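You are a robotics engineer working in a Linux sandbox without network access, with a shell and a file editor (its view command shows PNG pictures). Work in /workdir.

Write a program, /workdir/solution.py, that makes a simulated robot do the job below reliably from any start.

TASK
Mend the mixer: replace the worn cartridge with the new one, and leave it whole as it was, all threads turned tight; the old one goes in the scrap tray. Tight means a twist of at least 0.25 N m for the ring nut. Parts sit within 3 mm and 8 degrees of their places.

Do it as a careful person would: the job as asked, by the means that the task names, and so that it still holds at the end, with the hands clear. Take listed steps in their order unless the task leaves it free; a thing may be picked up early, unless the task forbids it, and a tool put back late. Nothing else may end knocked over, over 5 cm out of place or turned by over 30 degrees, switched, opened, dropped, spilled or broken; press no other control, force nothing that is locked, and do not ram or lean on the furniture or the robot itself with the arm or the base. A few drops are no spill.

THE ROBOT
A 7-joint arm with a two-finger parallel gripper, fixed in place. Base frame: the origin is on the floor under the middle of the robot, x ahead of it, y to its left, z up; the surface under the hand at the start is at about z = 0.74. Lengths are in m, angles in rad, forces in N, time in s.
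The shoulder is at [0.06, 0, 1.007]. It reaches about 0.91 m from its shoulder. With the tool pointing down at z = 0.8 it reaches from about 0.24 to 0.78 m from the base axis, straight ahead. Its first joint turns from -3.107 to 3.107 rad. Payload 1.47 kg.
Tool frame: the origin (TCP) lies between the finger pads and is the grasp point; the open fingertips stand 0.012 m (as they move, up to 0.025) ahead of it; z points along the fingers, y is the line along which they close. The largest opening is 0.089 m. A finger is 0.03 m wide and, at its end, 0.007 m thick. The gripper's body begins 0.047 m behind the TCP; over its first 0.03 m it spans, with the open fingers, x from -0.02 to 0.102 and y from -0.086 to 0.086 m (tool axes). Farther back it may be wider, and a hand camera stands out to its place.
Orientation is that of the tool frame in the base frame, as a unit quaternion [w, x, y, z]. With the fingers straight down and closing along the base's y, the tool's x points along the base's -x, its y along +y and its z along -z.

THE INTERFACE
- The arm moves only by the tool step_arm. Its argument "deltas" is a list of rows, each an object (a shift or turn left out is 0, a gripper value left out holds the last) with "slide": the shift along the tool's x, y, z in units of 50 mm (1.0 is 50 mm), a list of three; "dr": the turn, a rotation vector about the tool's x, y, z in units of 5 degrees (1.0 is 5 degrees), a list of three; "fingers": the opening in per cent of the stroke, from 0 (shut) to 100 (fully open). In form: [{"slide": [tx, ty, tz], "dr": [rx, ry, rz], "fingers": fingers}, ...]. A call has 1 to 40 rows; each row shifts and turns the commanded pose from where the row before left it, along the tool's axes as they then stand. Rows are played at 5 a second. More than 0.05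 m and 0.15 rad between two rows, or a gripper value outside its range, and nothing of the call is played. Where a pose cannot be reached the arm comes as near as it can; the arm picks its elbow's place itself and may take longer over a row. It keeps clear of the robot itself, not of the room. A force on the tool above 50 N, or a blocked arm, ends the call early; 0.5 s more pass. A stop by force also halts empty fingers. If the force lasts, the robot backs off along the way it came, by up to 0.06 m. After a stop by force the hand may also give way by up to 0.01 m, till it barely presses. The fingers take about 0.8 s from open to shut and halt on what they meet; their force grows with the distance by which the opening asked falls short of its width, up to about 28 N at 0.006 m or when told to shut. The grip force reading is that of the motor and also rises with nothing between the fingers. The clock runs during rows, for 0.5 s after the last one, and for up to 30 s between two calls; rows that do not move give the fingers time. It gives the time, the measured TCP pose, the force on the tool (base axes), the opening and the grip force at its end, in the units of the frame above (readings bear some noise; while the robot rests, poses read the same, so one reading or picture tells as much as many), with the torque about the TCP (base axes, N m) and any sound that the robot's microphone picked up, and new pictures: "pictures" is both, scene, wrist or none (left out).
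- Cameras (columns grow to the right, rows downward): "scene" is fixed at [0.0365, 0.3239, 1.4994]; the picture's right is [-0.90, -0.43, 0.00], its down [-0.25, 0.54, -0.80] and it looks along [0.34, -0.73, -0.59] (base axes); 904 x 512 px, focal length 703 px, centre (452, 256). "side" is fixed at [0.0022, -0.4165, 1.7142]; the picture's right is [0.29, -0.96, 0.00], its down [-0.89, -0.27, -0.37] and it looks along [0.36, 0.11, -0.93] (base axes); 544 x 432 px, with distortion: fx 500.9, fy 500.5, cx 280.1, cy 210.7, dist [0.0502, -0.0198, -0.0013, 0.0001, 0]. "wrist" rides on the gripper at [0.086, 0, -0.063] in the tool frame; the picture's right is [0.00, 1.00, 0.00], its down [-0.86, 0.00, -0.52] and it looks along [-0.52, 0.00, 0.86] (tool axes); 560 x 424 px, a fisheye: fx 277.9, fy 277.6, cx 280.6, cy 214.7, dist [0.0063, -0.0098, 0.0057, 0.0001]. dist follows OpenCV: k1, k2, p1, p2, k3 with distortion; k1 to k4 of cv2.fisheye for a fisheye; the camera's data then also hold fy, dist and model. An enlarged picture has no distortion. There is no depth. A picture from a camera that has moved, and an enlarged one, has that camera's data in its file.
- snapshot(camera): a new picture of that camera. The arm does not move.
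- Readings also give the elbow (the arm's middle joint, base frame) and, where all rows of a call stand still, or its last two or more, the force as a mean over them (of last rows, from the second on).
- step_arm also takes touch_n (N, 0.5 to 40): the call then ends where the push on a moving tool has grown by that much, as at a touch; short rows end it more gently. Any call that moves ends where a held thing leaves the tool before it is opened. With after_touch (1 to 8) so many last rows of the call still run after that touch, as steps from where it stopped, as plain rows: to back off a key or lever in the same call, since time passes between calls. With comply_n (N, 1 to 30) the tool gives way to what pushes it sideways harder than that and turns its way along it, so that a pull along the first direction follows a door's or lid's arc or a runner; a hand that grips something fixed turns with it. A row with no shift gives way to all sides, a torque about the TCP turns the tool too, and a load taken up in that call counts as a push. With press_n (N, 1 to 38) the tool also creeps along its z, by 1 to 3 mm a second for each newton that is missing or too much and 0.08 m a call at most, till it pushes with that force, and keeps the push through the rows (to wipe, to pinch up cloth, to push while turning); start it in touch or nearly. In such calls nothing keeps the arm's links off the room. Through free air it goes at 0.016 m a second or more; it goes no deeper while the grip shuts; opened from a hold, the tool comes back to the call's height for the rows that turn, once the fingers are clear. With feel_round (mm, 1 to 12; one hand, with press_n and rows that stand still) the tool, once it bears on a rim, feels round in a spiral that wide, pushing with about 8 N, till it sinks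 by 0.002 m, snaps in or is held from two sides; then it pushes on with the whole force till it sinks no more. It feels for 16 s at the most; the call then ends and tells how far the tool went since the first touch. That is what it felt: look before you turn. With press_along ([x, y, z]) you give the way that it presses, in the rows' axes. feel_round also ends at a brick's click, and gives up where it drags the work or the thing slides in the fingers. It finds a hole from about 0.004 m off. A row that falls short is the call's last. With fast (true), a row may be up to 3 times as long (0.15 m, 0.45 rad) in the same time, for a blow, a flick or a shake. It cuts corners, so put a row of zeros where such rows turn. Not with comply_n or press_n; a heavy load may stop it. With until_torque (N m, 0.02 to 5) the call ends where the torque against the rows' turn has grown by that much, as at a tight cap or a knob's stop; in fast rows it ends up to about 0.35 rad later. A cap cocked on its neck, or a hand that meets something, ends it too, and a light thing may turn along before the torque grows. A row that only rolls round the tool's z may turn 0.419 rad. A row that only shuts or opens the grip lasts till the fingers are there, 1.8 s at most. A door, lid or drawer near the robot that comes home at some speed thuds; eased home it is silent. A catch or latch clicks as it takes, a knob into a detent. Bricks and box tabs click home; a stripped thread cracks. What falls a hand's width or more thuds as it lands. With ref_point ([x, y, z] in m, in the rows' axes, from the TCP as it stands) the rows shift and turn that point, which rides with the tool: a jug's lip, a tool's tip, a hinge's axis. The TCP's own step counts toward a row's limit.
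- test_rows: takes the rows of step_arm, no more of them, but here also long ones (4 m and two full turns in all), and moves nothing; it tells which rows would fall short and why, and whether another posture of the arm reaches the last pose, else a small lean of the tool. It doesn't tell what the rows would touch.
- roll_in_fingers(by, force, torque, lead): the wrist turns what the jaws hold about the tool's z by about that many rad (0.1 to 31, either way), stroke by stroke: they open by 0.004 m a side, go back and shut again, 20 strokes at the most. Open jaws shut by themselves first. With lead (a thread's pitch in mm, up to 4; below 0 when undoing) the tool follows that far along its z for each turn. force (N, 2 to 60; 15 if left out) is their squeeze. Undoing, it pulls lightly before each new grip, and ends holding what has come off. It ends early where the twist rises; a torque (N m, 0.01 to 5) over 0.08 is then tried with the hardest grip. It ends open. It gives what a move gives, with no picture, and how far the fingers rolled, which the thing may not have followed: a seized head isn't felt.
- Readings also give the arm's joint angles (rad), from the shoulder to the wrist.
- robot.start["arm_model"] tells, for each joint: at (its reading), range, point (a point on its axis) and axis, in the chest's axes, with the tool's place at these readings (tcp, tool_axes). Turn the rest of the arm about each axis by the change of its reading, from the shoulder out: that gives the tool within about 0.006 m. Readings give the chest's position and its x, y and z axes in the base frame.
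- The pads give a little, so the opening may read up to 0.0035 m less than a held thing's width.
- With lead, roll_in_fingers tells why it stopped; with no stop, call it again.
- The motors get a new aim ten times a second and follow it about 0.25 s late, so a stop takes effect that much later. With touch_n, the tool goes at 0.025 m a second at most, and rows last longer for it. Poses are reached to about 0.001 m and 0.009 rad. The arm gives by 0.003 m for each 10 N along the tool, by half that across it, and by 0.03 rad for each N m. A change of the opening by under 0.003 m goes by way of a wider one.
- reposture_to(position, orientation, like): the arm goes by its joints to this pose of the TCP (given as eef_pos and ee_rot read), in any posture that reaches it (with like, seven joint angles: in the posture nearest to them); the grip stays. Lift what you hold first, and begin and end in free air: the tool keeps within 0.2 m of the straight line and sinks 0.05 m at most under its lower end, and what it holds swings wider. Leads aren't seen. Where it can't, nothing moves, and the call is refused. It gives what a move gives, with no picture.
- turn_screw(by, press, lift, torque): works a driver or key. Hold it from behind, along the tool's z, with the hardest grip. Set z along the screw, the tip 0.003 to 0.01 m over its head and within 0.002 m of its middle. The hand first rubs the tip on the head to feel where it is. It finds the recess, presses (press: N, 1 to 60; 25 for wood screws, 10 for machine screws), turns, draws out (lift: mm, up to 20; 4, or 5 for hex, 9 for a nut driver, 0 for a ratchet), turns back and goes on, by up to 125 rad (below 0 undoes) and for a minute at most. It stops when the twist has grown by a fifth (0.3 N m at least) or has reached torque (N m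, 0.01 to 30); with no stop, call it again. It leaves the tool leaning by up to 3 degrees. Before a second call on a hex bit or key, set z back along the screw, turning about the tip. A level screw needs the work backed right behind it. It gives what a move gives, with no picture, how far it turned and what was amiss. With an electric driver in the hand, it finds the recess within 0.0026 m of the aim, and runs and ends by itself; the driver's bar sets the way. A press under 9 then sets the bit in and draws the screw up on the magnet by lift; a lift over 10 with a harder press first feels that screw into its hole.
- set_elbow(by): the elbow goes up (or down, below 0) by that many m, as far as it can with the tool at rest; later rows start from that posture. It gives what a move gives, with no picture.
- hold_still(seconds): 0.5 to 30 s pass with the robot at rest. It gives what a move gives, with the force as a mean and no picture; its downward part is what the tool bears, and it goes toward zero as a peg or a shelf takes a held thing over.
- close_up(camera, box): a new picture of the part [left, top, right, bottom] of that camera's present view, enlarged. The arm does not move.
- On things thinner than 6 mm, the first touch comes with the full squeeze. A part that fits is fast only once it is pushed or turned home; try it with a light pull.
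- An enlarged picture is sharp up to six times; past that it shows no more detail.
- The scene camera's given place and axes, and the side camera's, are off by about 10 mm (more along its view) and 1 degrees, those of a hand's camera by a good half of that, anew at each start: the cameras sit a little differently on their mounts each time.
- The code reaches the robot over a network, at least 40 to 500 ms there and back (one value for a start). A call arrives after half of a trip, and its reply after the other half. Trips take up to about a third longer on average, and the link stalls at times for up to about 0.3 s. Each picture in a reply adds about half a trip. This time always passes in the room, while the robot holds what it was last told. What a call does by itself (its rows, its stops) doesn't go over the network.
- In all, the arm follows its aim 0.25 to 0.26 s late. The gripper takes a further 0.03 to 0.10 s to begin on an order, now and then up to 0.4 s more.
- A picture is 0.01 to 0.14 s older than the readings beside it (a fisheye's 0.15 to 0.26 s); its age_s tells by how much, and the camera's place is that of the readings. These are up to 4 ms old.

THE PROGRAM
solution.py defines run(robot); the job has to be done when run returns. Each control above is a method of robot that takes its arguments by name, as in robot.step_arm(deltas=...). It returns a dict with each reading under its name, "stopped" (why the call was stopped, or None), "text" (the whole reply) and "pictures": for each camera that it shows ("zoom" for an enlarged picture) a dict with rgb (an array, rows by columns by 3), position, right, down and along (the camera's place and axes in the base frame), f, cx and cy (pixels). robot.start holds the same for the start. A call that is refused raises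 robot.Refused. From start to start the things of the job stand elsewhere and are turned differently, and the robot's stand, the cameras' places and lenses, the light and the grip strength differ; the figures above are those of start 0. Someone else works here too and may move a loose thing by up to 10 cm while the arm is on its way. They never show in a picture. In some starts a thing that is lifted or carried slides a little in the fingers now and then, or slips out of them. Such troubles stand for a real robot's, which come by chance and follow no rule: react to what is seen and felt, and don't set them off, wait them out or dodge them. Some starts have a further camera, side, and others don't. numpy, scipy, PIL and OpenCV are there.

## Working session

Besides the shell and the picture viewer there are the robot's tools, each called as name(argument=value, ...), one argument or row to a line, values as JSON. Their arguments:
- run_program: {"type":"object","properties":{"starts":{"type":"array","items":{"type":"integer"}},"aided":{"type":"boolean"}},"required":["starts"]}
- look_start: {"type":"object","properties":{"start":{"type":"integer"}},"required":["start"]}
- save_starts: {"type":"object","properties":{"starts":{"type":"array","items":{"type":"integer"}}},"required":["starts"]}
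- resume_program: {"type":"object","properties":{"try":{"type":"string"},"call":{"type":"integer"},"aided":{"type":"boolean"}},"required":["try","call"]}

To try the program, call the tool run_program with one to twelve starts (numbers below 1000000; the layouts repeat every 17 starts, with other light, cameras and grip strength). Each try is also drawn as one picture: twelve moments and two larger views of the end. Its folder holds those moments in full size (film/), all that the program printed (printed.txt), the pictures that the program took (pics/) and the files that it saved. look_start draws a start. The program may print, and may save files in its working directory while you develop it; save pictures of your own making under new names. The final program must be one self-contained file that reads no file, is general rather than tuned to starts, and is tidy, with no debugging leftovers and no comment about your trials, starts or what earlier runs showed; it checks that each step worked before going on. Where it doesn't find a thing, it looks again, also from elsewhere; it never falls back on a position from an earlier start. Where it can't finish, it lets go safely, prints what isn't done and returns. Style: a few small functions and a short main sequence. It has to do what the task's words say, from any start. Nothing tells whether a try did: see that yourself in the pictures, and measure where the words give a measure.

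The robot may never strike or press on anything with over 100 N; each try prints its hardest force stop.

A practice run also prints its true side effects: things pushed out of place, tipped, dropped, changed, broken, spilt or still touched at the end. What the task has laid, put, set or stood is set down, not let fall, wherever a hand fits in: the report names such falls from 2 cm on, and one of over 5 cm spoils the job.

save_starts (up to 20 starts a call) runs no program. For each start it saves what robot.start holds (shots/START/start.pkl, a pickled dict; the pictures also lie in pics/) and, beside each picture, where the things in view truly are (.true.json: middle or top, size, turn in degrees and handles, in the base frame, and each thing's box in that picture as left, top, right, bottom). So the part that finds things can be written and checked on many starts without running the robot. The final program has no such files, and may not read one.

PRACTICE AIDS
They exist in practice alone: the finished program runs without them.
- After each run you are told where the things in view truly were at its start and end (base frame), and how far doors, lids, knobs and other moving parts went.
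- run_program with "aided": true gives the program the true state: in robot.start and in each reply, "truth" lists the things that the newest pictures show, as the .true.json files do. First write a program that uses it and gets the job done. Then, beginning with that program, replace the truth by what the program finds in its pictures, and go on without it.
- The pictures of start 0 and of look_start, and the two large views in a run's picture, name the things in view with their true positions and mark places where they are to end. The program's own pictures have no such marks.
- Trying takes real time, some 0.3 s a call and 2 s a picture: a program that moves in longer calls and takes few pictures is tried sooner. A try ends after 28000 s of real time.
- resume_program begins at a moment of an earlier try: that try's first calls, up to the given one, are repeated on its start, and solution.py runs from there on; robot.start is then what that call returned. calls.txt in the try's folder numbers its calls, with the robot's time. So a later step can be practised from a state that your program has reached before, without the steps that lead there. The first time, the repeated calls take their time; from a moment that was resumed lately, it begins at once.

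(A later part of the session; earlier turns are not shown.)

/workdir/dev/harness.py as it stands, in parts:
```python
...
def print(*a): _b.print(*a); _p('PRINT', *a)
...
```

run_program(
  starts=[200,201,202,203,204,205,206,207,208,209,210,214],
  aided=true,
)

```text
start 200: the program ran to its end; ended at 702 s after 412 calls; force stops 0; side effects: none; picture: runs/019_start200/film.png
truly, at the start (base frame, m): new cartridge middle [0.458, 0.441, 0.777], turned -26.0 degrees; dome cover middle [0.265, 0.585, 0.843], turned 0.0 degrees; mixer handle middle [0.301, 0.585, 0.878], turned 0.0 degrees; scrap top [0.263, 0.45, 0.744], turned 149.0 degrees
truly, at the end (base frame, m): new cartridge middle [0.266, 0.585, 0.84], turned 0.0 degrees; dome cover middle [0.265, 0.585, 0.843], turned -23.0 degrees; mixer handle middle [0.301, 0.585, 0.878], turned 0.0 degrees; worn cartridge middle [0.261, 0.44, 0.781], turned -1.0 degrees; scrap top [0.263, 0.45, 0.744], turned 149.0 degrees; scrap tray middle [0.263, 0.45, 0.754], turned 149.0 degrees; carrier handle middle [0.027, 0.415, 0.828], turned 0.0 degrees; tap leaflet middle [0.271, 0.887, 0.873], turned 2.0 degrees; yellow hood middle [0.005, 0.585, 0.763], turned 0.0 degrees; pink hood middle [0.005, 0.505, 0.763], turned 0.0 degrees; green hood middle [0.005, 0.67, 0.763], turned 0.0 degrees; vent insert middle [-0.043, 0.415, 0.749], turned 0.0 degrees
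Setback: the handle has not snapped on
The mixer is mended.

start 201: the program ran to its end; ended at 726 s after 424 calls; force stops 0; side effects: none; picture: runs/019_start201/film.png
truly, at the start (base frame, m): new cartridge middle [0.398, -0.529, 0.777], turned 131.0 degrees; dome cover middle [0.435, -0.415, 0.843], turned -90.0 degrees; mixer handle middle [0.435, -0.451, 0.878], turned -90.0 degrees; scrap top [0.299, -0.346, 0.744], turned 84.0 degrees; carrier handle middle [0.265, -0.177, 0.828], turned -90.0 degrees; scrap tray middle [0.299, -0.346, 0.754], turned 84.0 degrees
truly, at the end (base frame, m): new cartridge middle [0.435, -0.415, 0.84], turned 90.0 degrees; dome cover middle [0.435, -0.415, 0.843], turned -58.0 degrees; mixer handle middle [0.435, -0.451, 0.878], turned -91.0 degrees; worn cartridge middle [0.285, -0.352, 0.781], turned -89.0 degrees; scrap top [0.299, -0.346, 0.744], turned 84.0 degrees; scrap tray middle [0.299, -0.346, 0.754], turned 84.0 degrees; carrier handle middle [0.265, -0.177, 0.828], turned -90.0 degrees; tap leaflet middle [0.741, -0.419, 0.873], turned -92.0 degrees; yellow hood middle [0.435, -0.155, 0.763], turned -90.0 degrees; pink hood middle [0.355, -0.155, 0.763], turned -90.0 degrees; green hood middle [0.52, -0.155, 0.763], turned -90.0 degrees; vent insert middle [0.265, -0.107, 0.749], turned -90.0 degrees
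Setback: the dome is not seated
The mixer is mended.

start 202: the program ran to its end; ended at 746 s after 446 calls; force stops 0; side effects: none; picture: runs/019_start202/film.png
truly, at the start (base frame, m): new cartridge middle [0.532, 0.41, 0.777], turned 115.0 degrees; dome cover middle [0.365, 0.485, 0.843], turned 0.0 degrees; mixer handle middle [0.401, 0.485, 0.878], turned 0.0 degrees; scrap top [0.326, 0.332, 0.744], turned 139.0 degrees; carrier handle middle [0.127, 0.315, 0.828], turned 0.0 degrees; scrap tray middle [0.326, 0.332, 0.754], turned 139.0 degrees
truly, at the end (base frame, m): dome cover middle [0.365, 0.485, 0.843], turned 134.0 degrees; mixer handle middle [0.401, 0.485, 0.878], turned 0.0 degrees; worn cartridge middle [0.324, 0.321, 0.781], turned 68.0 degrees; scrap top [0.326, 0.332, 0.744], turned 139.0 degrees; tap leaflet middle [0.373, 0.698, 0.873], turned 2.0 degrees; scrap tray middle [0.326, 0.332, 0.754], turned 139.0 degrees; carrier handle middle [0.127, 0.315, 0.828], turned 0.0 degrees; yellow hood middle [0.105, 0.485, 0.763], turned 0.0 degrees; pink hood middle [0.105, 0.405, 0.763], turned 0.0 degrees; green hood middle [0.105, 0.57, 0.763], turned 0.0 degrees; vent insert middle [0.057, 0.315, 0.749], turned 0.0 degrees
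Setback: the new cartridge is not seated
The mixer is mended.

start 203: the program ran to its end; ended at 707 s after 366 calls; force stops 0; side effects: none; picture: runs/019_start203/film.png
truly, at the start (base frame, m): new cartridge middle [0.32, -0.602, 0.777], turned -159.0 degrees; dome cover middle [0.435, -0.465, 0.843], turned -90.0 degrees; mixer handle middle [0.435, -0.501, 0.878], turned -90.0 degrees; scrap top [0.287, -0.435, 0.744], turned 58.0 degrees
truly, at the end (base frame, m): new cartridge middle [0.435, -0.465, 0.84], turned 90.0 degrees; dome cover middle [0.435, -0.465, 0.843], turned -85.0 degrees; mixer handle middle [0.435, -0.501, 0.878], turned -90.0 degrees; worn cartridge middle [0.292, -0.43, 0.781], turned -83.0 degrees; scrap top [0.287, -0.435, 0.744], turned 58.0 degrees; scrap tray middle [0.287, -0.435, 0.754], turned 58.0 degrees; tap leaflet middle [0.713, -0.464, 0.873], turned -100.0 degrees; carrier handle middle [0.265, -0.227, 0.828], turned -90.0 degrees; yellow hood middle [0.435, -0.205, 0.763], turned -90.0 degrees; pink hood middle [0.355, -0.205, 0.763], turned -90.0 degrees; green hood middle [0.52, -0.205, 0.763], turned -90.0 degrees; vent insert middle [0.265, -0.157, 0.749], turned -90.0 degrees
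The mixer is mended.

start 204: the program ran to its end; ended at 1218 s after 702 calls; force stops 0; side effects: none; picture: runs/019_start204/film.png
truly, at the start (base frame, m): new cartridge middle [0.248, -0.276, 0.777], turned 17.0 degrees; dome cover middle [0.435, -0.265, 0.843], turned -90.0 degrees; mixer handle middle [0.435, -0.301, 0.878], turned -90.0 degrees; scrap top [0.407, -0.417, 0.744], turned 114.0 degrees
truly, at the end (base frame, m): new cartridge middle [0.436, -0.265, 0.84], turned -90.0 degrees; dome cover middle [0.435, -0.265, 0.843], turned -90.0 degrees; mixer handle middle [0.435, -0.301, 0.876], turned -91.0 degrees; worn cartridge middle [0.397, -0.431, 0.781], turned 72.0 degrees; scrap top [0.407, -0.417, 0.744], turned 114.0 degrees; tap leaflet middle [0.643, -0.272, 0.873], turned -88.0 degrees; scrap tray middle [0.407, -0.417, 0.754], turned 114.0 degrees; carrier handle middle [0.265, -0.027, 0.828], turned -90.0 degrees; yellow hood middle [0.435, -0.005, 0.763], turned -90.0 degrees; pink hood middle [0.355, -0.005, 0.763], turned -90.0 degrees; green hood middle [0.52, -0.005, 0.763], turned -90.0 degrees; vent insert middle [0.265, 0.043, 0.749], turned -90.0 degrees
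Setback: the ring nut is not between the fingers as it should be
Setback: the handle has not snapped on
Setback: the handle has not snapped on
Setback: the handle has not snapped on
Setback: the handle has not snapped on
Setback: the handle has not snapped on
Setback: the handle has not snapped on
Not done: put on the handle

start 205: the program ran to its end; ended at 632 s after 392 calls; force stops 0; side effects: none; picture: runs/019_start205/film.png
truly, at the start (base frame, m): new cartridge middle [0.659, 0.331, 0.777], turned 148.0 degrees; dome cover middle [0.465, 0.485, 0.843], turned 0.0 degrees; mixer handle middle [0.501, 0.485, 0.878], turned 0.0 degrees; scrap top [0.517, 0.345, 0.744], turned -92.0 degrees; carrier handle middle [0.227, 0.315, 0.828], turned 0.0 degrees; green collar middle [0.09, 0.41, 0.749], turned 0.0 degrees; pink hood middle [0.205, 0.405, 0.763], turned 0.0 degrees; vent insert middle [0.091, 0.315, 0.749], turned 0.0 degrees; pink collar middle [0.005, 0.41, 0.749], turned 0.0 degrees; vent insert middle [0.025, 0.315, 0.749], turned 0.0 degrees; vent insert middle [0.157, 0.315, 0.749], turned 0.0 degrees; yellow hood middle [0.205, 0.485, 0.763], turned 0.0 degrees; bottle teat middle [-0.064, 0.315, 0.758], turned 0.0 degrees; yellow collar middle [-0.08, 0.41, 0.749], turned 0.0 degrees; bottle carrier middle [0.005, 0.532, 0.753], turned 0.0 degrees; green hood middle [0.205, 0.57, 0.763], turned 0.0 degrees
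truly, at the end (base frame, m): new cartridge middle [0.465, 0.485, 0.84], turned -180.0 degrees; dome cover middle [0.465, 0.485, 0.843], turned 5.0 degrees; mixer handle middle [0.501, 0.485, 0.878], turned 0.0 degrees; worn cartridge middle [0.519, 0.353, 0.781], turned 23.0 degrees; scrap top [0.517, 0.345, 0.744], turned -92.0 degrees; scrap tray middle [0.517, 0.345, 0.754], turned -92.0 degrees; tap leaflet middle [0.476, 0.745, 0.873], turned 5.0 degrees; carrier handle middle [0.227, 0.315, 0.828], turned 0.0 degrees; yellow hood middle [0.205, 0.485, 0.763], turned 0.0 degrees; pink hood middle [0.205, 0.405, 0.763], turned 0.0 degrees; green hood middle [0.205, 0.57, 0.763], turned 0.0 degrees; vent insert middle [0.157, 0.315, 0.749], turned 0.0 degrees
Setback: the ring nut slipped out of the fingers
The mixer is mended.

start 206: the program ran to its end; ended at 664 s after 382 calls; force stops 0; side effects: none; picture: runs/019_start206/film.png
truly, at the start (base frame, m): new cartridge middle [0.302, -0.25, 0.777], turned 65.0 degrees; dome cover middle [0.435, -0.265, 0.843], turned -90.0 degrees; mixer handle middle [0.435, -0.301, 0.878], turned -90.0 degrees; scrap top [0.323, -0.363, 0.744], turned 12.0 degrees; scrap tray middle [0.323, -0.363, 0.754], turned 12.0 degrees; carrier handle middle [0.265, -0.027, 0.828], turned -90.0 degrees
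truly, at the end (base frame, m): new cartridge middle [0.435, -0.265, 0.84], turned -90.0 degrees; dome cover middle [0.435, -0.265, 0.843], turned -90.0 degrees; mixer handle middle [0.435, -0.301, 0.878], turned -90.0 degrees; worn cartridge middle [0.325, -0.363, 0.781], turned -45.0 degrees; scrap top [0.323, -0.363, 0.744], turned 12.0 degrees; scrap tray middle [0.323, -0.363, 0.754], turned 12.0 degrees; tap leaflet middle [0.697, -0.307, 0.873], turned -90.0 degrees; carrier handle middle [0.265, -0.027, 0.828], turned -90.0 degrees; yellow hood middle [0.435, -0.005, 0.763], turned -90.0 degrees; pink hood middle [0.355, -0.005, 0.763], turned -90.0 degrees; green hood middle [0.52, -0.005, 0.763], turned -90.0 degrees; vent insert middle [0.265, 0.043, 0.749], turned -90.0 degrees
Setback: the fingers met something on their way to the dome
The mixer is mended.

start 207: the program ran to its end; ended at 646 s after 370 calls; force stops 0; side effects: none; picture: runs/019_start207/film.png
truly, at the start (base frame, m): new cartridge middle [0.554, 0.483, 0.777], turned 91.0 degrees; dome cover middle [0.365, 0.585, 0.843], turned 0.0 degrees; mixer handle middle [0.401, 0.585, 0.878], turned 0.0 degrees; scrap top [0.36, 0.434, 0.744], turned -20.0 degrees; carrier handle middle [0.127, 0.415, 0.828], turned 0.0 degrees; scrap tray middle [0.36, 0.434, 0.754], turned -20.0 degrees; pink hood middle [0.105, 0.505, 0.763], turned 0.0 degrees; vent insert middle [0.057, 0.415, 0.749], turned 0.0 degrees; yellow hood middle [0.105, 0.585, 0.763], turned 0.0 degrees
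truly, at the end (base frame, m): new cartridge middle [0.365, 0.585, 0.84], turned 180.0 degrees; dome cover middle [0.365, 0.585, 0.843], turned -22.0 degrees; mixer handle middle [0.401, 0.585, 0.878], turned 0.0 degrees; worn cartridge middle [0.353, 0.416, 0.781], turned 90.0 degrees; scrap top [0.36, 0.434, 0.744], turned -20.0 degrees; scrap tray middle [0.36, 0.434, 0.754], turned -20.0 degrees; tap leaflet middle [0.385, 0.859, 0.873], turned 1.0 degrees; carrier handle middle [0.127, 0.415, 0.828], turned 0.0 degrees; yellow hood middle [0.105, 0.585, 0.763], turned 0.0 degrees; pink hood middle [0.105, 0.505, 0.763], turned 0.0 degrees; green hood middle [0.105, 0.67, 0.763], turned 0.0 degrees; vent insert middle [0.057, 0.415, 0.749], turned 0.0 degrees
The mixer is mended.

start 208: the program ran to its end; ended at 1002 s after 615 calls; force stops 0; side effects: mx handle on the floor; picture: runs/019_start208/film.png
truly, at the start (base frame, m): new cartridge middle [0.241, 0.375, 0.777], turned -15.0 degrees; dome cover middle [0.365, 0.485, 0.843], turned 0.0 degrees; mixer handle middle [0.401, 0.485, 0.878], turned 0.0 degrees; scrap top [0.554, 0.442, 0.744], turned -178.0 degrees; carrier handle middle [0.127, 0.315, 0.828], turned 0.0 degrees; pink hood middle [0.105, 0.405, 0.763], turned 0.0 degrees
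truly, at the end (base frame, m): new cartridge middle [0.365, 0.485, 0.84], turned 0.0 degrees; dome cover middle [0.365, 0.485, 0.843], turned 0.0 degrees; mixer handle middle [0.262, 0.007, 0.04], turned 38.0 degrees; worn cartridge middle [0.547, 0.442, 0.781], turned 158.0 degrees; scrap top [0.554, 0.442, 0.744], turned -178.0 degrees; tap leaflet middle [0.376, 0.714, 0.873], turned -5.0 degrees; scrap tray middle [0.554, 0.442, 0.754], turned -178.0 degrees; carrier handle middle [0.127, 0.315, 0.828], turned 0.0 degrees; yellow hood middle [0.105, 0.485, 0.763], turned 0.0 degrees; pink hood middle [0.105, 0.405, 0.763], turned 0.0 degrees; green hood middle [0.105, 0.57, 0.763], turned 0.0 degrees; vent insert middle [0.057, 0.315, 0.749], turned 0.0 degrees
Setback: the handle slipped out of the fingers
Setback: the handle was not found
Setback: the handle was not found
Setback: the handle was not found
Setback: the handle was not found
Setback: the handle was not found
Not done: put on the handle

start 209: the program ran to its end; ended at 610 s after 366 calls; force stops 0; side effects: none; picture: runs/019_start209/film.png
truly, at the start (base frame, m): new cartridge middle [0.424, 0.354, 0.777], turned 7.0 degrees; dome cover middle [0.315, 0.535, 0.843], turned 0.0 degrees; mixer handle middle [0.351, 0.535, 0.878], turned 0.0 degrees; scrap top [0.443, 0.515, 0.744], turned 69.0 degrees; carrier handle middle [0.077, 0.365, 0.828], turned 0.0 degrees; scrap tray middle [0.443, 0.515, 0.754], turned 69.0 degrees
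truly, at the end (base frame, m): new cartridge middle [0.316, 0.535, 0.84], turned 0.0 degrees; dome cover middle [0.315, 0.535, 0.843], turned 0.0 degrees; mixer handle middle [0.351, 0.535, 0.878], turned 0.0 degrees; worn cartridge middle [0.461, 0.497, 0.781], turned -61.0 degrees; scrap top [0.443, 0.515, 0.744], turned 69.0 degrees; tap leaflet middle [0.312, 0.761, 0.873], turned -6.0 degrees; scrap tray middle [0.443, 0.515, 0.754], turned 69.0 degrees; carrier handle middle [0.077, 0.365, 0.828], turned 0.0 degrees; yellow hood middle [0.055, 0.535, 0.763], turned 0.0 degrees; pink hood middle [0.055, 0.455, 0.763], turned 0.0 degrees; green hood middle [0.055, 0.62, 0.763], turned 0.0 degrees; vent insert middle [0.007, 0.365, 0.749], turned 0.0 degrees
Setback: the new cartridge slipped out of the fingers
The mixer is mended.

start 210: the program ran to its end; ended at 678 s after 376 calls; force stops 0; side effects: none; picture: runs/019_start210/film.png
truly, at the start (base frame, m): new cartridge middle [0.26, -0.354, 0.777], turned 38.0 degrees; dome cover middle [0.435, -0.415, 0.843], turned -90.0 degrees; mixer handle middle [0.435, -0.451, 0.878], turned -90.0 degrees; scrap top [0.316, -0.571, 0.744], turned -20.0 degrees; carrier handle middle [0.265, -0.177, 0.828], turned -90.0 degrees
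truly, at the end (base frame, m): new cartridge middle [0.435, -0.415, 0.84], turned -90.0 degrees; dome cover middle [0.435, -0.415, 0.843], turned -90.0 degrees; mixer handle middle [0.435, -0.451, 0.878], turned -90.0 degrees; worn cartridge middle [0.317, -0.574, 0.781], turned 0.0 degrees; scrap top [0.316, -0.572, 0.744], turned -20.0 degrees; tap leaflet middle [0.641, -0.432, 0.873], turned -105.0 degrees; scrap tray middle [0.316, -0.572, 0.754], turned -20.0 degrees; carrier handle middle [0.265, -0.177, 0.828], turned -90.0 degrees; yellow hood middle [0.435, -0.155, 0.763], turned -90.0 degrees; pink hood middle [0.355, -0.155, 0.763], turned -90.0 degrees; green hood middle [0.52, -0.155, 0.763], turned -90.0 degrees; vent insert middle [0.265, -0.107, 0.749], turned -90.0 degrees
Setback: the new cartridge slipped out of the fingers
The mixer is mended.

start 214: the program ran to its end; ended at 1041 s after 605 calls; force stops 0; side effects: none; picture: runs/019_start214/film.png
truly, at the start (base frame, m): new cartridge middle [0.427, 0.409, 0.777], turned 142.0 degrees; dome cover middle [0.415, 0.485, 0.843], turned 0.0 degrees; mixer handle middle [0.451, 0.485, 0.878], turned 0.0 degrees; scrap top [0.594, 0.471, 0.744], turned 122.0 degrees; carrier handle middle [0.177, 0.315, 0.828], turned 0.0 degrees; yellow hood middle [0.155, 0.485, 0.763], turned 0.0 degrees; pink hood middle [0.155, 0.405, 0.763], turned 0.0 degrees; green hood middle [0.155, 0.57, 0.763], turned 0.0 degrees; green collar middle [0.04, 0.41, 0.749], turned 0.0 degrees; vent insert middle [0.107, 0.315, 0.749], turned 0.0 degrees
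truly, at the end (base frame, m): new cartridge middle [0.416, 0.485, 0.84], turned -180.0 degrees; dome cover middle [0.415, 0.485, 0.843], turned 0.0 degrees; mixer handle middle [0.451, 0.485, 0.878], turned 0.0 degrees; worn cartridge middle [0.584, 0.452, 0.781], turned 157.0 degrees; scrap top [0.595, 0.471, 0.744], turned 122.0 degrees; scrap tray middle [0.595, 0.471, 0.754], turned 122.0 degrees; carrier handle middle [0.177, 0.315, 0.828], turned 0.0 degrees; yellow hood middle [0.155, 0.485, 0.763], turned 0.0 degrees; tap leaflet middle [0.429, 0.799, 0.873], turned -1.0 degrees; pink hood middle [0.155, 0.405, 0.763], turned 0.0 degrees; green hood middle [0.155, 0.57, 0.763], turned 0.0 degrees; vent insert middle [0.107, 0.315, 0.749], turned 0.0 degrees
Setback: the handle is not on the mixer
Setback: the handle was not found
Setback: the handle has not snapped on
Setback: the handle has not snapped on
Setback: the handle is not seated
The mixer is mended.
```

```bash
cd /workdir; cat > dev/ctx.sh <<'E'
#!/bin/bash
# ctx.sh RUN PATTERN BEFORE AFTER [MAX]
grep -v '^PIC' /workdir/runs/$1/log.txt | grep -m${5:-1} -B$3 -A$4 "$2" | sed -e 's/feel_top>feel_top/feel/; s/pick_from_/p_/; s/ step / /; s/stopped in row \([0-9]*\): the force on the tool changed.*/TOUCH \1/' | cut -c1-175
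E
chmod +x dev/ctx.sh; dev/ctx.sh 019_start208 'slipped' 22 14
```

```text
  #321 feel t580 [0.365, 0.4845, 0.9213] y-0.2 F [-0.1, -0.5, -0.5] T 0.05 o 0.03 j -0.346 0.909  
  #322 feel touch_n t585 [0.3644, 0.485, 0.8815] y-0.2 F [-0.1, -0.4, -0.6] T -0.02 o 0.03 j -0.328 0.906  TOUCH 22
  #323 feel press_n t587 [0.3645, 0.4852, 0.8812] y-0.2 F [-2.2, -2.4, 10.5] T -0.02 o 0.0303 j -0.328 0.906  
  #324 feel t589 [0.3646, 0.4837, 0.9148] y-0.2 F [0.4, 0.3, 0.2] T 0.0 o 0.0299 j -0.33 0.92  
FEEL dome 10 -0.1 True
  #325 p_mat t590 [0.3646, 0.4838, 0.9148] y-0.2 F [-0.3, -0.1, -0.2] T 0.0 o 0.0558 j -0.33 0.92  
POSE handle 1 [ 0.03 -0.18] yaw 90 room -0.022
  #326 p_mat>visit>travel t592 [0.3652, 0.4839, 0.9605] y-0.2 F [-0.9, 0.6, 0.1] T 0.0 o 0.0558 j -0.328 0.932  
  #327 p_mat>visit>travel t595 [0.3646, 0.485, 0.9598] y90.2 F [0.1, 0.2, 0.4] T -0.02 o 0.0558 j -0.127 -0.592  
  #328 p_mat>visit>travel t597 [0.3941, 0.305, 0.9594] y89.6 F [-0.4, 0.1, 0.2] T 0.0 o 0.0558 j -0.209 -0.822  
  #329 p_mat>visit t598 [0.3945, 0.3048, 0.9598] y89.5 F [-0.4, -0.3, 0.0] T 0.01 o 0.0558 j -0.209 -0.82  
FIND 330 mixer handle reach 0.110 0.85 [0.3944 0.3041 0.7399] err 0.9 yaw 1.0
  #331 p_mat t600 [0.3942, 0.3041, 0.8243] y89.6 F [-0.1, 0.5, 0.1] T 0.0 o 0.0558 j -0.183 -0.853  
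  #332 p_mat t601 [0.3942, 0.3035, 0.8239] y89.6 F [1.1, -0.7, 0.1] T 0.0 o 0.0558 j -0.183 -0.853  
FIND 333 mixer handle reach 0.015 0.96 [0.394  0.3049 0.7399] err 0.4 yaw 0.2
  #334 p_mat>grasp t603 [0.3936, 0.3063, 0.7892] y89.5 F [-0.5, -0.7, 0.1] T 0.01 o 0.0558 j -0.227 -0.904  
  #335 p_mat>grasp t604 [0.3938, 0.3044, 0.7895] y89.2 F [0.2, -0.1, 0.2] T 0.01 o 0.0558 j -0.234 -0.887  
  #336 p_mat>grasp touch_n t606 [0.3937, 0.3048, 0.7689] y89.2 F [0.1, 0.1, 0.5] T -0.01 o 0.0558 j -0.215 -0.906  
  #337 p_mat>grasp t607 [0.3937, 0.3045, 0.7688] y89.2 F [1.1, 0.6, 0.4] T 0.0 o 0.0376 j -0.215 -0.906  
  #338 p_mat>lift t609 [0.3941, 0.3048, 0.7801] y89.2 F [-0.2, -0.6, -1.4] T 0.02 o 0.0376 j -0.22 -0.895  
  #339 p_mat>lift t610 [0.394, 0.3044, 0.819] y89.4 F [-0.5, -1.0, -0.4] T 0.01 o 0.0376 j -0.227 -0.876  
  #340 p_mat>lift t612 [0.3938, 0.3049, 0.9604] y89.4 F [-0.4, 0.2, 0.1] T -0.01 o 0.0001 j -0.208 -0.815 thud 
PRINT Setback: the handle slipped out of the fingers
  #341 recover t614 [0.3944, 0.305, 0.9595] y89.4 F [0.1, -0.6, 0.2] T 0.0 o 0.0178 j -0.206 -0.806  
  #342 recover t614 [0.3944, 0.305, 0.9596] y89.4 F [-0.1, 0.3, 0.1] T 0.01 o 0.0178 j -0.206 -0.806  
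  #343 p_mat t616 [0.3944, 0.3051, 0.9605] y89.4 F [-0.1, -0.4, 0.5] T -0.01 o 0.056 j -0.208 -0.815  
POSE handle 1 [ 0.029 -0.181] yaw 90 room -0.022
  #344 p_mat>visit>travel t617 [0.3941, 0.3037, 0.9595] y89.8 F [0.0, -0.6, 1.0] T -0.01 o 0.056 j -0.206 -0.817  
  #345 p_mat>visit t618 [0.3942, 0.3038, 0.9597] y89.8 F [-0.5, -0.4, -0.4] T 0.0 o 0.056 j -0.206 -0.817  
FIND 346 mixer handle reach 0.110 none 
  #347 p_mat>visit>scan>travel t620 [0.3634, 0.4848, 1.0203] y89.8 F [-0.3, -0.1, 0.2] T 0.01 o 0.056 j -0.126 -0.581  
  #348 p_mat>visit>scan>travel t626 [0.364, 0.4837, 1.0208] y-74.2 F [-0.2, -0.8, 0.2] T -0.02 o 0.056 j -0.45 2.204  
  #349 p_mat>visit>scan>travel t626 [0.3645, 0.4848, 1.0208] y-74.0 F [-0.9, 0.1, 0.2] T 0.05 o 0.056 j -0.45 2.199  
  #350 p_mat>visit>scan t627 [0.3645, 0.4847, 1.0208] y-74.0 F [-0.1, 0.7, -0.1] T 0.0 o 0.056 j -0.45 2.199  
FIND 351 mixer handle reach 0.245 none 
  #352 p_mat>visit>scan>travel t631 [0.3644, 0.484, 1.0189] y12.5 F [-0.4, -0.1, 0.4] T -0.01 o 0.056 j -0.269 0.735  
  #353 p_mat>visit>scan>travel t632 [0.3646, 0.484, 1.0188] y11.9 F [0.3, 0.4, 0.4] T 0.02 o 0.056 j -0.271 0.745  
```

View /workdir/runs/019_start208/film.png

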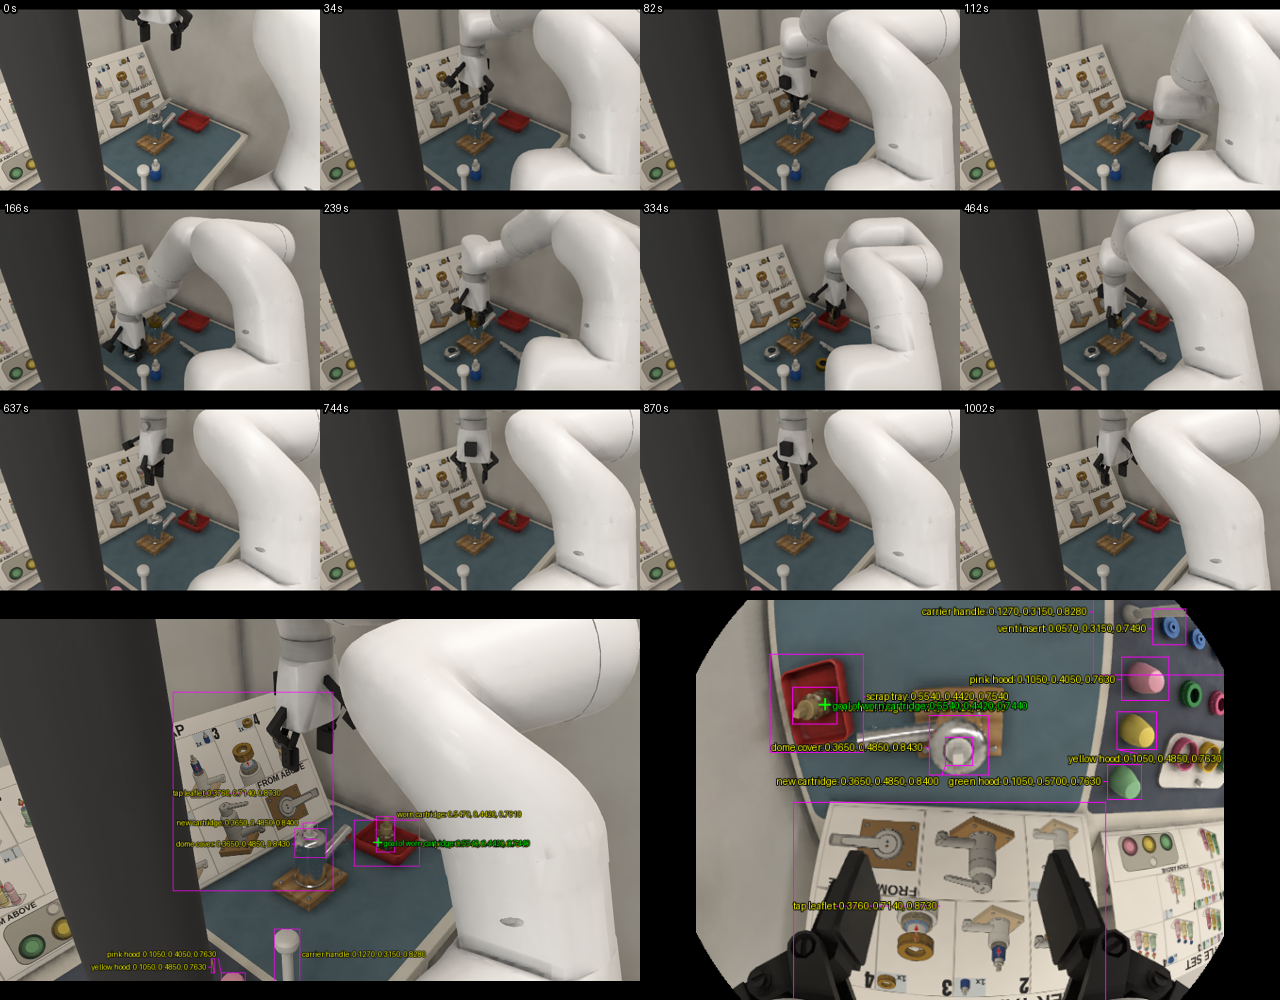

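```bash
cd /workdir && dev/ctx.sh 019_start204 'not snapped' 19 0; echo ....; dev/ctx.sh 019_start200 'not snapped' 17 0; echo ...;  grep -h -E 'FEEL handle|snap|pop' runs/019_start204/log.txt | cut -c1-150 | tail -22
```

```text
  #359 p_mat>lift t627 [0.3441, -0.1754, 0.7789] y90.1 F [0.4, 0.3, -0.6] T -0.04 o 0.0376 j 0.099 -2.136  
  #360 p_mat>lift t628 [0.3433, -0.1765, 0.8169] y90.2 F [-0.1, -0.3, -0.2] T 0.01 o 0.0376 j 0.091 -2.147  
  #361 p_mat>lift t630 [0.3435, -0.1776, 0.9602] y90.2 F [0.2, -0.1, -1.1] T 0.01 o 0.0376 j 0.105 -2.176  
  #362 insert>travel t632 [0.4355, -0.2645, 0.9594] y90.2 F [0.5, 1.0, -1.1] T 0.01 o 0.0376 j 0.077 -2.182  
  #363 insert>travel t637 [0.436, -0.2632, 0.9597] y-90.8 F [0.1, -0.4, -0.6] T -0.01 o 0.0376 j 0.058 0.974  
  #364 insert>travel t638 [0.4356, -0.2644, 0.9601] y-90.6 F [0.0, 0.0, -1.2] T 0.03 o 0.0376 j 0.056 0.969  
  #365 insert t639 [0.437, -0.2636, 0.9219] y-91.1 F [-1.1, 0.3, -0.8] T 0.0 o 0.0376 j 0.054 0.983  
  #366 insert t640 [0.4355, -0.2644, 0.9218] y-90.8 F [0.5, 1.2, -0.5] T 0.0 o 0.0376 j 0.052 0.972  
  #367 insert touch_n t645 [0.4353, -0.265, 0.8873] y-90.7 F [-0.4, 0.9, -0.8] T -0.01 o 0.0376 j 0.047 0.976 snap TOUCH 20
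  #368 insert press_n t647 [0.4353, -0.2647, 0.8872] y-90.7 F [-2.5, 0.5, 5.6] T 0.01 o 0.0376 j 0.047 0.976  
  #369 insert>let_go t649 [0.4353, -0.2647, 0.8872] y-90.7 F [-1.0, -0.4, -1.0] T 0.02 o 0.0551 j 0.045 0.976 pop 
  #370 insert>let_go t650 [0.4358, -0.2655, 0.9287] y-90.6 F [0.0, 1.2, -0.6] T -0.03 o 0.0551 j 0.04 0.962  
  #371 feel t652 [0.4359, -0.2657, 0.9292] y-90.6 F [-0.6, 0.5, 0.4] T 0.0 o 0.0001 j 0.04 0.962  
  #372 feel t653 [0.4348, -0.2637, 0.9516] y-90.6 F [0.0, 0.6, 1.1] T -0.01 o 0.0001 j 0.04 0.972  
  #373 feel t654 [0.4357, -0.2648, 0.9517] y-90.6 F [0.0, 0.0, -0.1] T 0.03 o 0.0001 j 0.04 0.97  
  #374 feel touch_n t659 [0.4356, -0.2632, 0.9106] y-90.6 F [-0.6, 0.2, -1.1] T -0.01 o 0.0001 j 0.037 0.974  TOUCH 22
  #375 feel press_n t661 [0.4357, -0.2633, 0.9106] y-90.6 F [-3.1, 1.4, 9.6] T 0.01 o 0.0001 j 0.035 0.974 snap 
  #376 feel t662 [0.4356, -0.264, 0.9453] y-90.6 F [-0.4, -0.2, 0.5] T 0.02 o 0.0001 j 0.03 0.972 pop 
FEEL handle 10 -0.4 False
PRINT Setback: the handle has not snapped on
....
  #335 p_mat>grasp touch_n t569 [0.1009, 0.586, 0.7677] y0.2 F [1.2, 0.4, 0.1] T 0.05 o 0.0559 j 0.187 1.6  
  #336 p_mat>grasp t570 [0.1009, 0.586, 0.768] y0.2 F [0.3, 0.2, 0.3] T -0.02 o 0.0375 j 0.187 1.6  
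  #337 p_mat>lift t572 [0.1013, 0.5854, 0.7798] y0.2 F [0.7, 0.0, -0.2] T 0.0 o 0.0375 j 0.19 1.595  
  #338 p_mat>lift t573 [0.1011, 0.5858, 0.8184] y0.2 F [0.5, -0.6, -1.0] T 0.01 o 0.0375 j 0.201 1.588  
  #339 p_mat>lift t575 [0.1007, 0.5842, 0.9583] y0.2 F [0.4, 0.1, -1.2] T 0.0 o 0.0375 j 0.23 1.562  
  #340 insert>travel t577 [0.2651, 0.5858, 0.9599] y0.7 F [-1.0, -0.2, -1.9] T 0.0 o 0.0375 j 0.166 1.272  
  #341 insert t578 [0.2647, 0.5852, 0.9229] y0.6 F [-0.6, 0.6, 0.3] T 0.01 o 0.0375 j 0.162 1.279  
  #342 insert touch_n t582 [0.2653, 0.585, 0.8878] y0.6 F [1.4, 1.1, 0.1] T -0.03 o 0.0375 j 0.162 1.279 snap TOUCH 20
  #343 insert press_n t584 [0.2652, 0.585, 0.8878] y0.6 F [1.4, -1.5, 5.1] T 0.02 o 0.0375 j 0.162 1.279  
  #344 insert>let_go t586 [0.2653, 0.585, 0.8878] y0.6 F [0.4, 0.2, -0.7] T 0.02 o 0.056 j 0.162 1.279 pop 
  #345 insert>let_go t588 [0.2642, 0.5841, 0.9276] y0.6 F [-0.7, 0.2, 0.3] T -0.02 o 0.056 j 0.166 1.279  
  #346 feel t590 [0.2652, 0.5846, 0.9278] y0.6 F [-0.3, 0.6, -1.0] T 0.04 o 0.0001 j 0.164 1.278  
  #347 feel t591 [0.2661, 0.5854, 0.9514] y0.6 F [0.5, 0.1, 0.9] T -0.01 o 0.0001 j 0.168 1.276  
  #348 feel touch_n t596 [0.2654, 0.5856, 0.9106] y0.6 F [-0.3, 0.8, 3.7] T -0.01 o 0.0001 j 0.168 1.276  
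  #349 feel press_n t598 [0.265, 0.5856, 0.9109] y0.6 F [-3.0, -3.4, 10.3] T -0.1 o 0.0001 j 0.168 1.278 snap 
  #350 feel t599 [0.2663, 0.5849, 0.944] y0.6 F [-0.3, -0.9, 0.0] T 0.0 o 0.0001 j 0.168 1.276 pop 
FEEL handle 10 -0.0 False
PRINT Setback: the handle has not snapped on
...
  #599 step pick_from_mixer>grasp t1037 [0.4351, -0.2657, 0.8881] y-90.9 F [3.1, -0.9, -0.2] T -0.03 o 0.0378 j -0.133 0.969 snap 
  #600 step pick_from_mixer>lift t1039 [0.435, -0.2651, 0.9] y-90.9 F [2.3, 0.3, -1.8] T -0.02 o 0.0378 j -0.134 0.962 pop 
  #633 step insert press_n t1094 [0.4352, -0.263, 0.888] y-90.8 F [-0.9, 4.3, 7.1] T -0.02 o 0.0376 j -0.145 0.962 snap 
  #634 step insert>let_go t1096 [0.4352, -0.263, 0.888] y-90.8 F [0.6, -0.1, 0.5] T -0.02 o 0.0557 j -0.145 0.962 pop 
  #638 step feel_top>feel_top touch_n t1106 [0.4372, -0.2658, 0.9106] y-90.8 F [0.1, 1.2, 4.4] T 0.02 o 0.0001 j -0.15 0.965 snap 
  #640 step feel_top>feel_top t1109 [0.4355, -0.2639, 0.9446] y-90.9 F [-0.1, -0.4, 0.9] T -0.03 o 0.0001 j -0.152 0.976 pop 
FEEL handle 10 -0.4 False
PRINT Setback: the handle has not snapped on
  #647 step feel_top>feel_top press_n t1122 [0.4354, -0.2656, 0.9106] y-90.9 F [-0.1, 0.6, 6.8] T 0.01 o 0.0002 j -0.157 0.965 snap 
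  #648 step feel_top>feel_top t1124 [0.4362, -0.2655, 0.9483] y-90.9 F [-0.4, 0.8, 0.4] T 0.0 o 0.0002 j -0.157 0.976 pop 
FEEL handle 6 -0.4 False
  #654 step pick_from_mixer>feel_top>feel_top press_n t1135 [0.4351, -0.2636, 0.9108] y-90.9 F [-2.1, 1.6, 5.7] T -0.01 o 0.0002 j -0.161 0.97 snap 
  #655 step pick_from_mixer>feel_top>feel_top t1136 [0.4352, -0.265, 0.948] y-90.9 F [0.9, -0.6, -0.7] T 0.0 o 0.0002 j -0.166 0.963 pop 
FEEL handle 6 -0.2 False
  #660 step pick_from_mixer>grasp t1144 [0.4352, -0.264, 0.8865] y-91.0 F [-2.5, 0.4, 0.7] T 0.03 o 0.0374 j -0.166 0.967 snap 
  #661 step pick_from_mixer>lift t1145 [0.4353, -0.2642, 0.8982] y-90.8 F [0.4, 2.6, -1.8] T 0.04 o 0.0374 j -0.166 0.963 pop 
  #692 step insert press_n t1199 [0.4351, -0.265, 0.8883] y-91.1 F [-4.6, 2.8, 4.6] T -0.01 o 0.0374 j -0.183 0.962 snap 
  #697 step feel_top>feel_top touch_n t1211 [0.4339, -0.2653, 0.9108] y-90.6 F [-0.8, 0.3, 1.7] T 0.01 o 0.0 j -0.19 0.956 pop stopped in row 22: the 
  #698 step feel_top>feel_top press_n t1213 [0.4341, -0.2653, 0.9106] y-90.6 F [-4.3, 3.0, 10.3] T 0.0 o 0.0 j -0.19 0.958 snap 
  #699 step feel_top>feel_top t1215 [0.4342, -0.2627, 0.9459] y-90.6 F [0.0, 0.3, 0.3] T -0.02 o 0.0 j -0.188 0.97 pop 
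FEEL handle 10 -0.4 False
PRINT Setback: the handle has not snapped on
```

```bash
cd /workdir && dev/ctx.sh 019_start214 'not on the mixer' 14 3; grep -E '^(CAL|FEEL|PRINT)' runs/019_start214/log.txt
```

```text
FIND 44 scrap reach 0.245 0.51 [0.6012 0.4837 0.74  ] err 14.6 yaw -88.2
FIND 44 scrap reach 0.245 0.48 [0.602  0.4712 0.74  ] err 8.0 yaw 0.6
FIND 44 new cartridge reach 0.245 none 
FIND 44 new cartridge reach 0.245 0.52 [0.4257 0.4075 0.74  ] err 2.0
FIND 44 new cartridge reach 0.245 none 
FIND 44 new cartridge reach 0.245 0.51 [0.4273 0.4078 0.74  ] err 1.2 yaw -2.3
  #45 p_mixer>travel t73 [0.4144, 0.4855, 0.9596] y-0.1 F [-0.7, -0.5, -0.2] T 0.02 o 0.0003 j -0.195 0.888  
  #46 p_mixer>travel t74 [0.4147, 0.4853, 0.9601] y0.0 F [0.4, 0.1, -0.8] T -0.01 o 0.0003 j -0.197 0.887  
  #47 p_mixer>feel t75 [0.4148, 0.4853, 0.9601] y0.0 F [0.4, 0.4, -0.6] T 0.03 o 0.0003 j -0.197 0.887  
  #48 p_mixer>feel t76 [0.4152, 0.4842, 0.9511] y0.0 F [0.1, -0.4, 0.3] T 0.01 o 0.0003 j -0.194 0.88  
  #49 p_mixer>feel t77 [0.4151, 0.4852, 0.9507] y0.0 F [0.3, -0.6, 0.1] T 0.02 o 0.0003 j -0.194 0.881  
  #50 p_mixer>feel touch_n t82 [0.4148, 0.4849, 0.9107] y0.0 F [-0.1, 1.4, 1.0] T -0.02 o 0.0003 j -0.185 0.881  
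  #51 p_mixer>feel t84 [0.415, 0.4843, 0.9512] y-0.1 F [0.0, 0.5, 0.5] T -0.02 o 0.0003 j -0.185 0.888  
FEEL handle 6 None False
PRINT Setback: the handle is not on the mixer
  #52 recover t85 [0.415, 0.4843, 0.9511] y-0.1 F [-0.5, 0.2, -0.3] T -0.02 o 0.0178 j -0.185 0.888  
  #53 recover t86 [0.4149, 0.4844, 0.96] y0.5 F [0.5, -1.0, 0.3] T 0.01 o 0.0178 j -0.182 0.878  
  #54 p_mat t88 [0.4149, 0.4844, 0.9599] y-0.1 F [0.5, 0.6, 1.7] T 0.01 o 0.056 j -0.183 0.887  
CAL 7 [-2.9109  7.3838 -2.6876  4.8431 -3.6877 -2.3328] [0.4147 0.4849 0.7464] 0.1
FEEL handle None -6.4 False
CAL 7 [-2.7026  7.4727  3.5643  5.4353 -4.2394 -2.5012] [0.4147 0.4849 0.74  ] 0.2
FEEL handle 6 None False
PRINT Setback: the handle is not on the mixer
PRINT Setback: the handle was not found
FEEL handle 6 -0.3 False
FEEL dome 6 0.2 False
FEEL ring nut 6 0.2 False
FEEL worn cartridge 6 0.1 False
FEEL new cartridge 10 0.1 False
FEEL ring nut 10 0.2 False
FEEL dome 10 -0.2 True
FEEL handle 10 -0.1 False
PRINT Setback: the handle has not snapped on
FEEL handle 6 -0.0 False
FEEL handle 6 -0.3 True
FEEL handle 10 -0.3 False
PRINT Setback: the handle has not snapped on
FEEL handle 6 -0.1 True
FEEL handle 6 -0.0 True
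FEEL handle 10 None True
PRINT Setback: the handle is not seated
FEEL handle 6 -0.1 True
FEEL handle 6 -0.1 True
FEEL handle 10 -0.3 True
PRINT The mixer is mended.
```

```bash
cd /workdir && python3 - <<'E'
import json,glob,re
for r in sorted(glob.glob('runs/019_*'))+['runs/018_start121']:
    L=open(r+'/log.txt').read().split('\n')
    P=[json.loads(l[4:]) for l in L if l.startswith('PIC')]
    t=P[-1]['truth']; c=t['new cartridge']; m=P[0]['truth']['dome cover']
    i=[k for k,l in enumerate(L) if 'FEEL dome 10' in l][-1]
    snd=[w for l in L[i:] for w in re.findall(r'\b(snap|pop)\b',l) if l.startswith('  #')]
    print(r[9:],c['n'],c['centre'],c['yaw'],c.get('tilt'),'| mixer',m['centre'],''.join(w[0] for w in snd))
print(c)
E
```

```text
start200 391 [0.266, 0.585, 0.84] 0.0 0 | mixer [0.265, 0.585, 0.843] spspspsps
start201 402 [0.435, -0.415, 0.84] 90.0 0 | mixer [0.435, -0.415, 0.843] s
start202 422 [0.365, 0.485, 0.84] 179.0 0 | mixer [0.365, 0.485, 0.843] s
start203 344 [0.435, -0.465, 0.84] 90.0 0 | mixer [0.435, -0.465, 0.843] sps
start204 680 [0.436, -0.265, 0.84] -90.0 0 | mixer [0.435, -0.265, 0.843] spspspspspspspspspspspspspspspspspspspspspspspspsp
start205 367 [0.465, 0.485, 0.84] -180.0 0 | mixer [0.465, 0.485, 0.843] s
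start206 358 [0.435, -0.265, 0.84] -90.0 0 | mixer [0.435, -0.265, 0.843] s
start207 338 [0.365, 0.585, 0.84] 180.0 0 | mixer [0.365, 0.585, 0.843] s
start208 612 [0.365, 0.485, 0.84] 0.0 0 | mixer [0.365, 0.485, 0.843] 
start209 341 [0.316, 0.535, 0.84] 0.0 0 | mixer [0.315, 0.535, 0.843] sps
start210 354 [0.435, -0.415, 0.84] -90.0 0 | mixer [0.435, -0.415, 0.843] s
start214 581 [0.416, 0.485, 0.84] -180.0 0 | mixer [0.415, 0.485, 0.843] spspspspspspspspspsps
start121 339 [0.435, -0.265, 0.84] -90.0 0 | mixer [0.435, -0.265, 0.843] s
{'name': 'new cartridge', 'centre': [0.435, -0.265, 0.84], 'size': [0.035, 0.035, 0.075], 'yaw': -90.0, 'tilt': 0, 'foot_top_z': [0.803, 0.878], 'n': 339}
```

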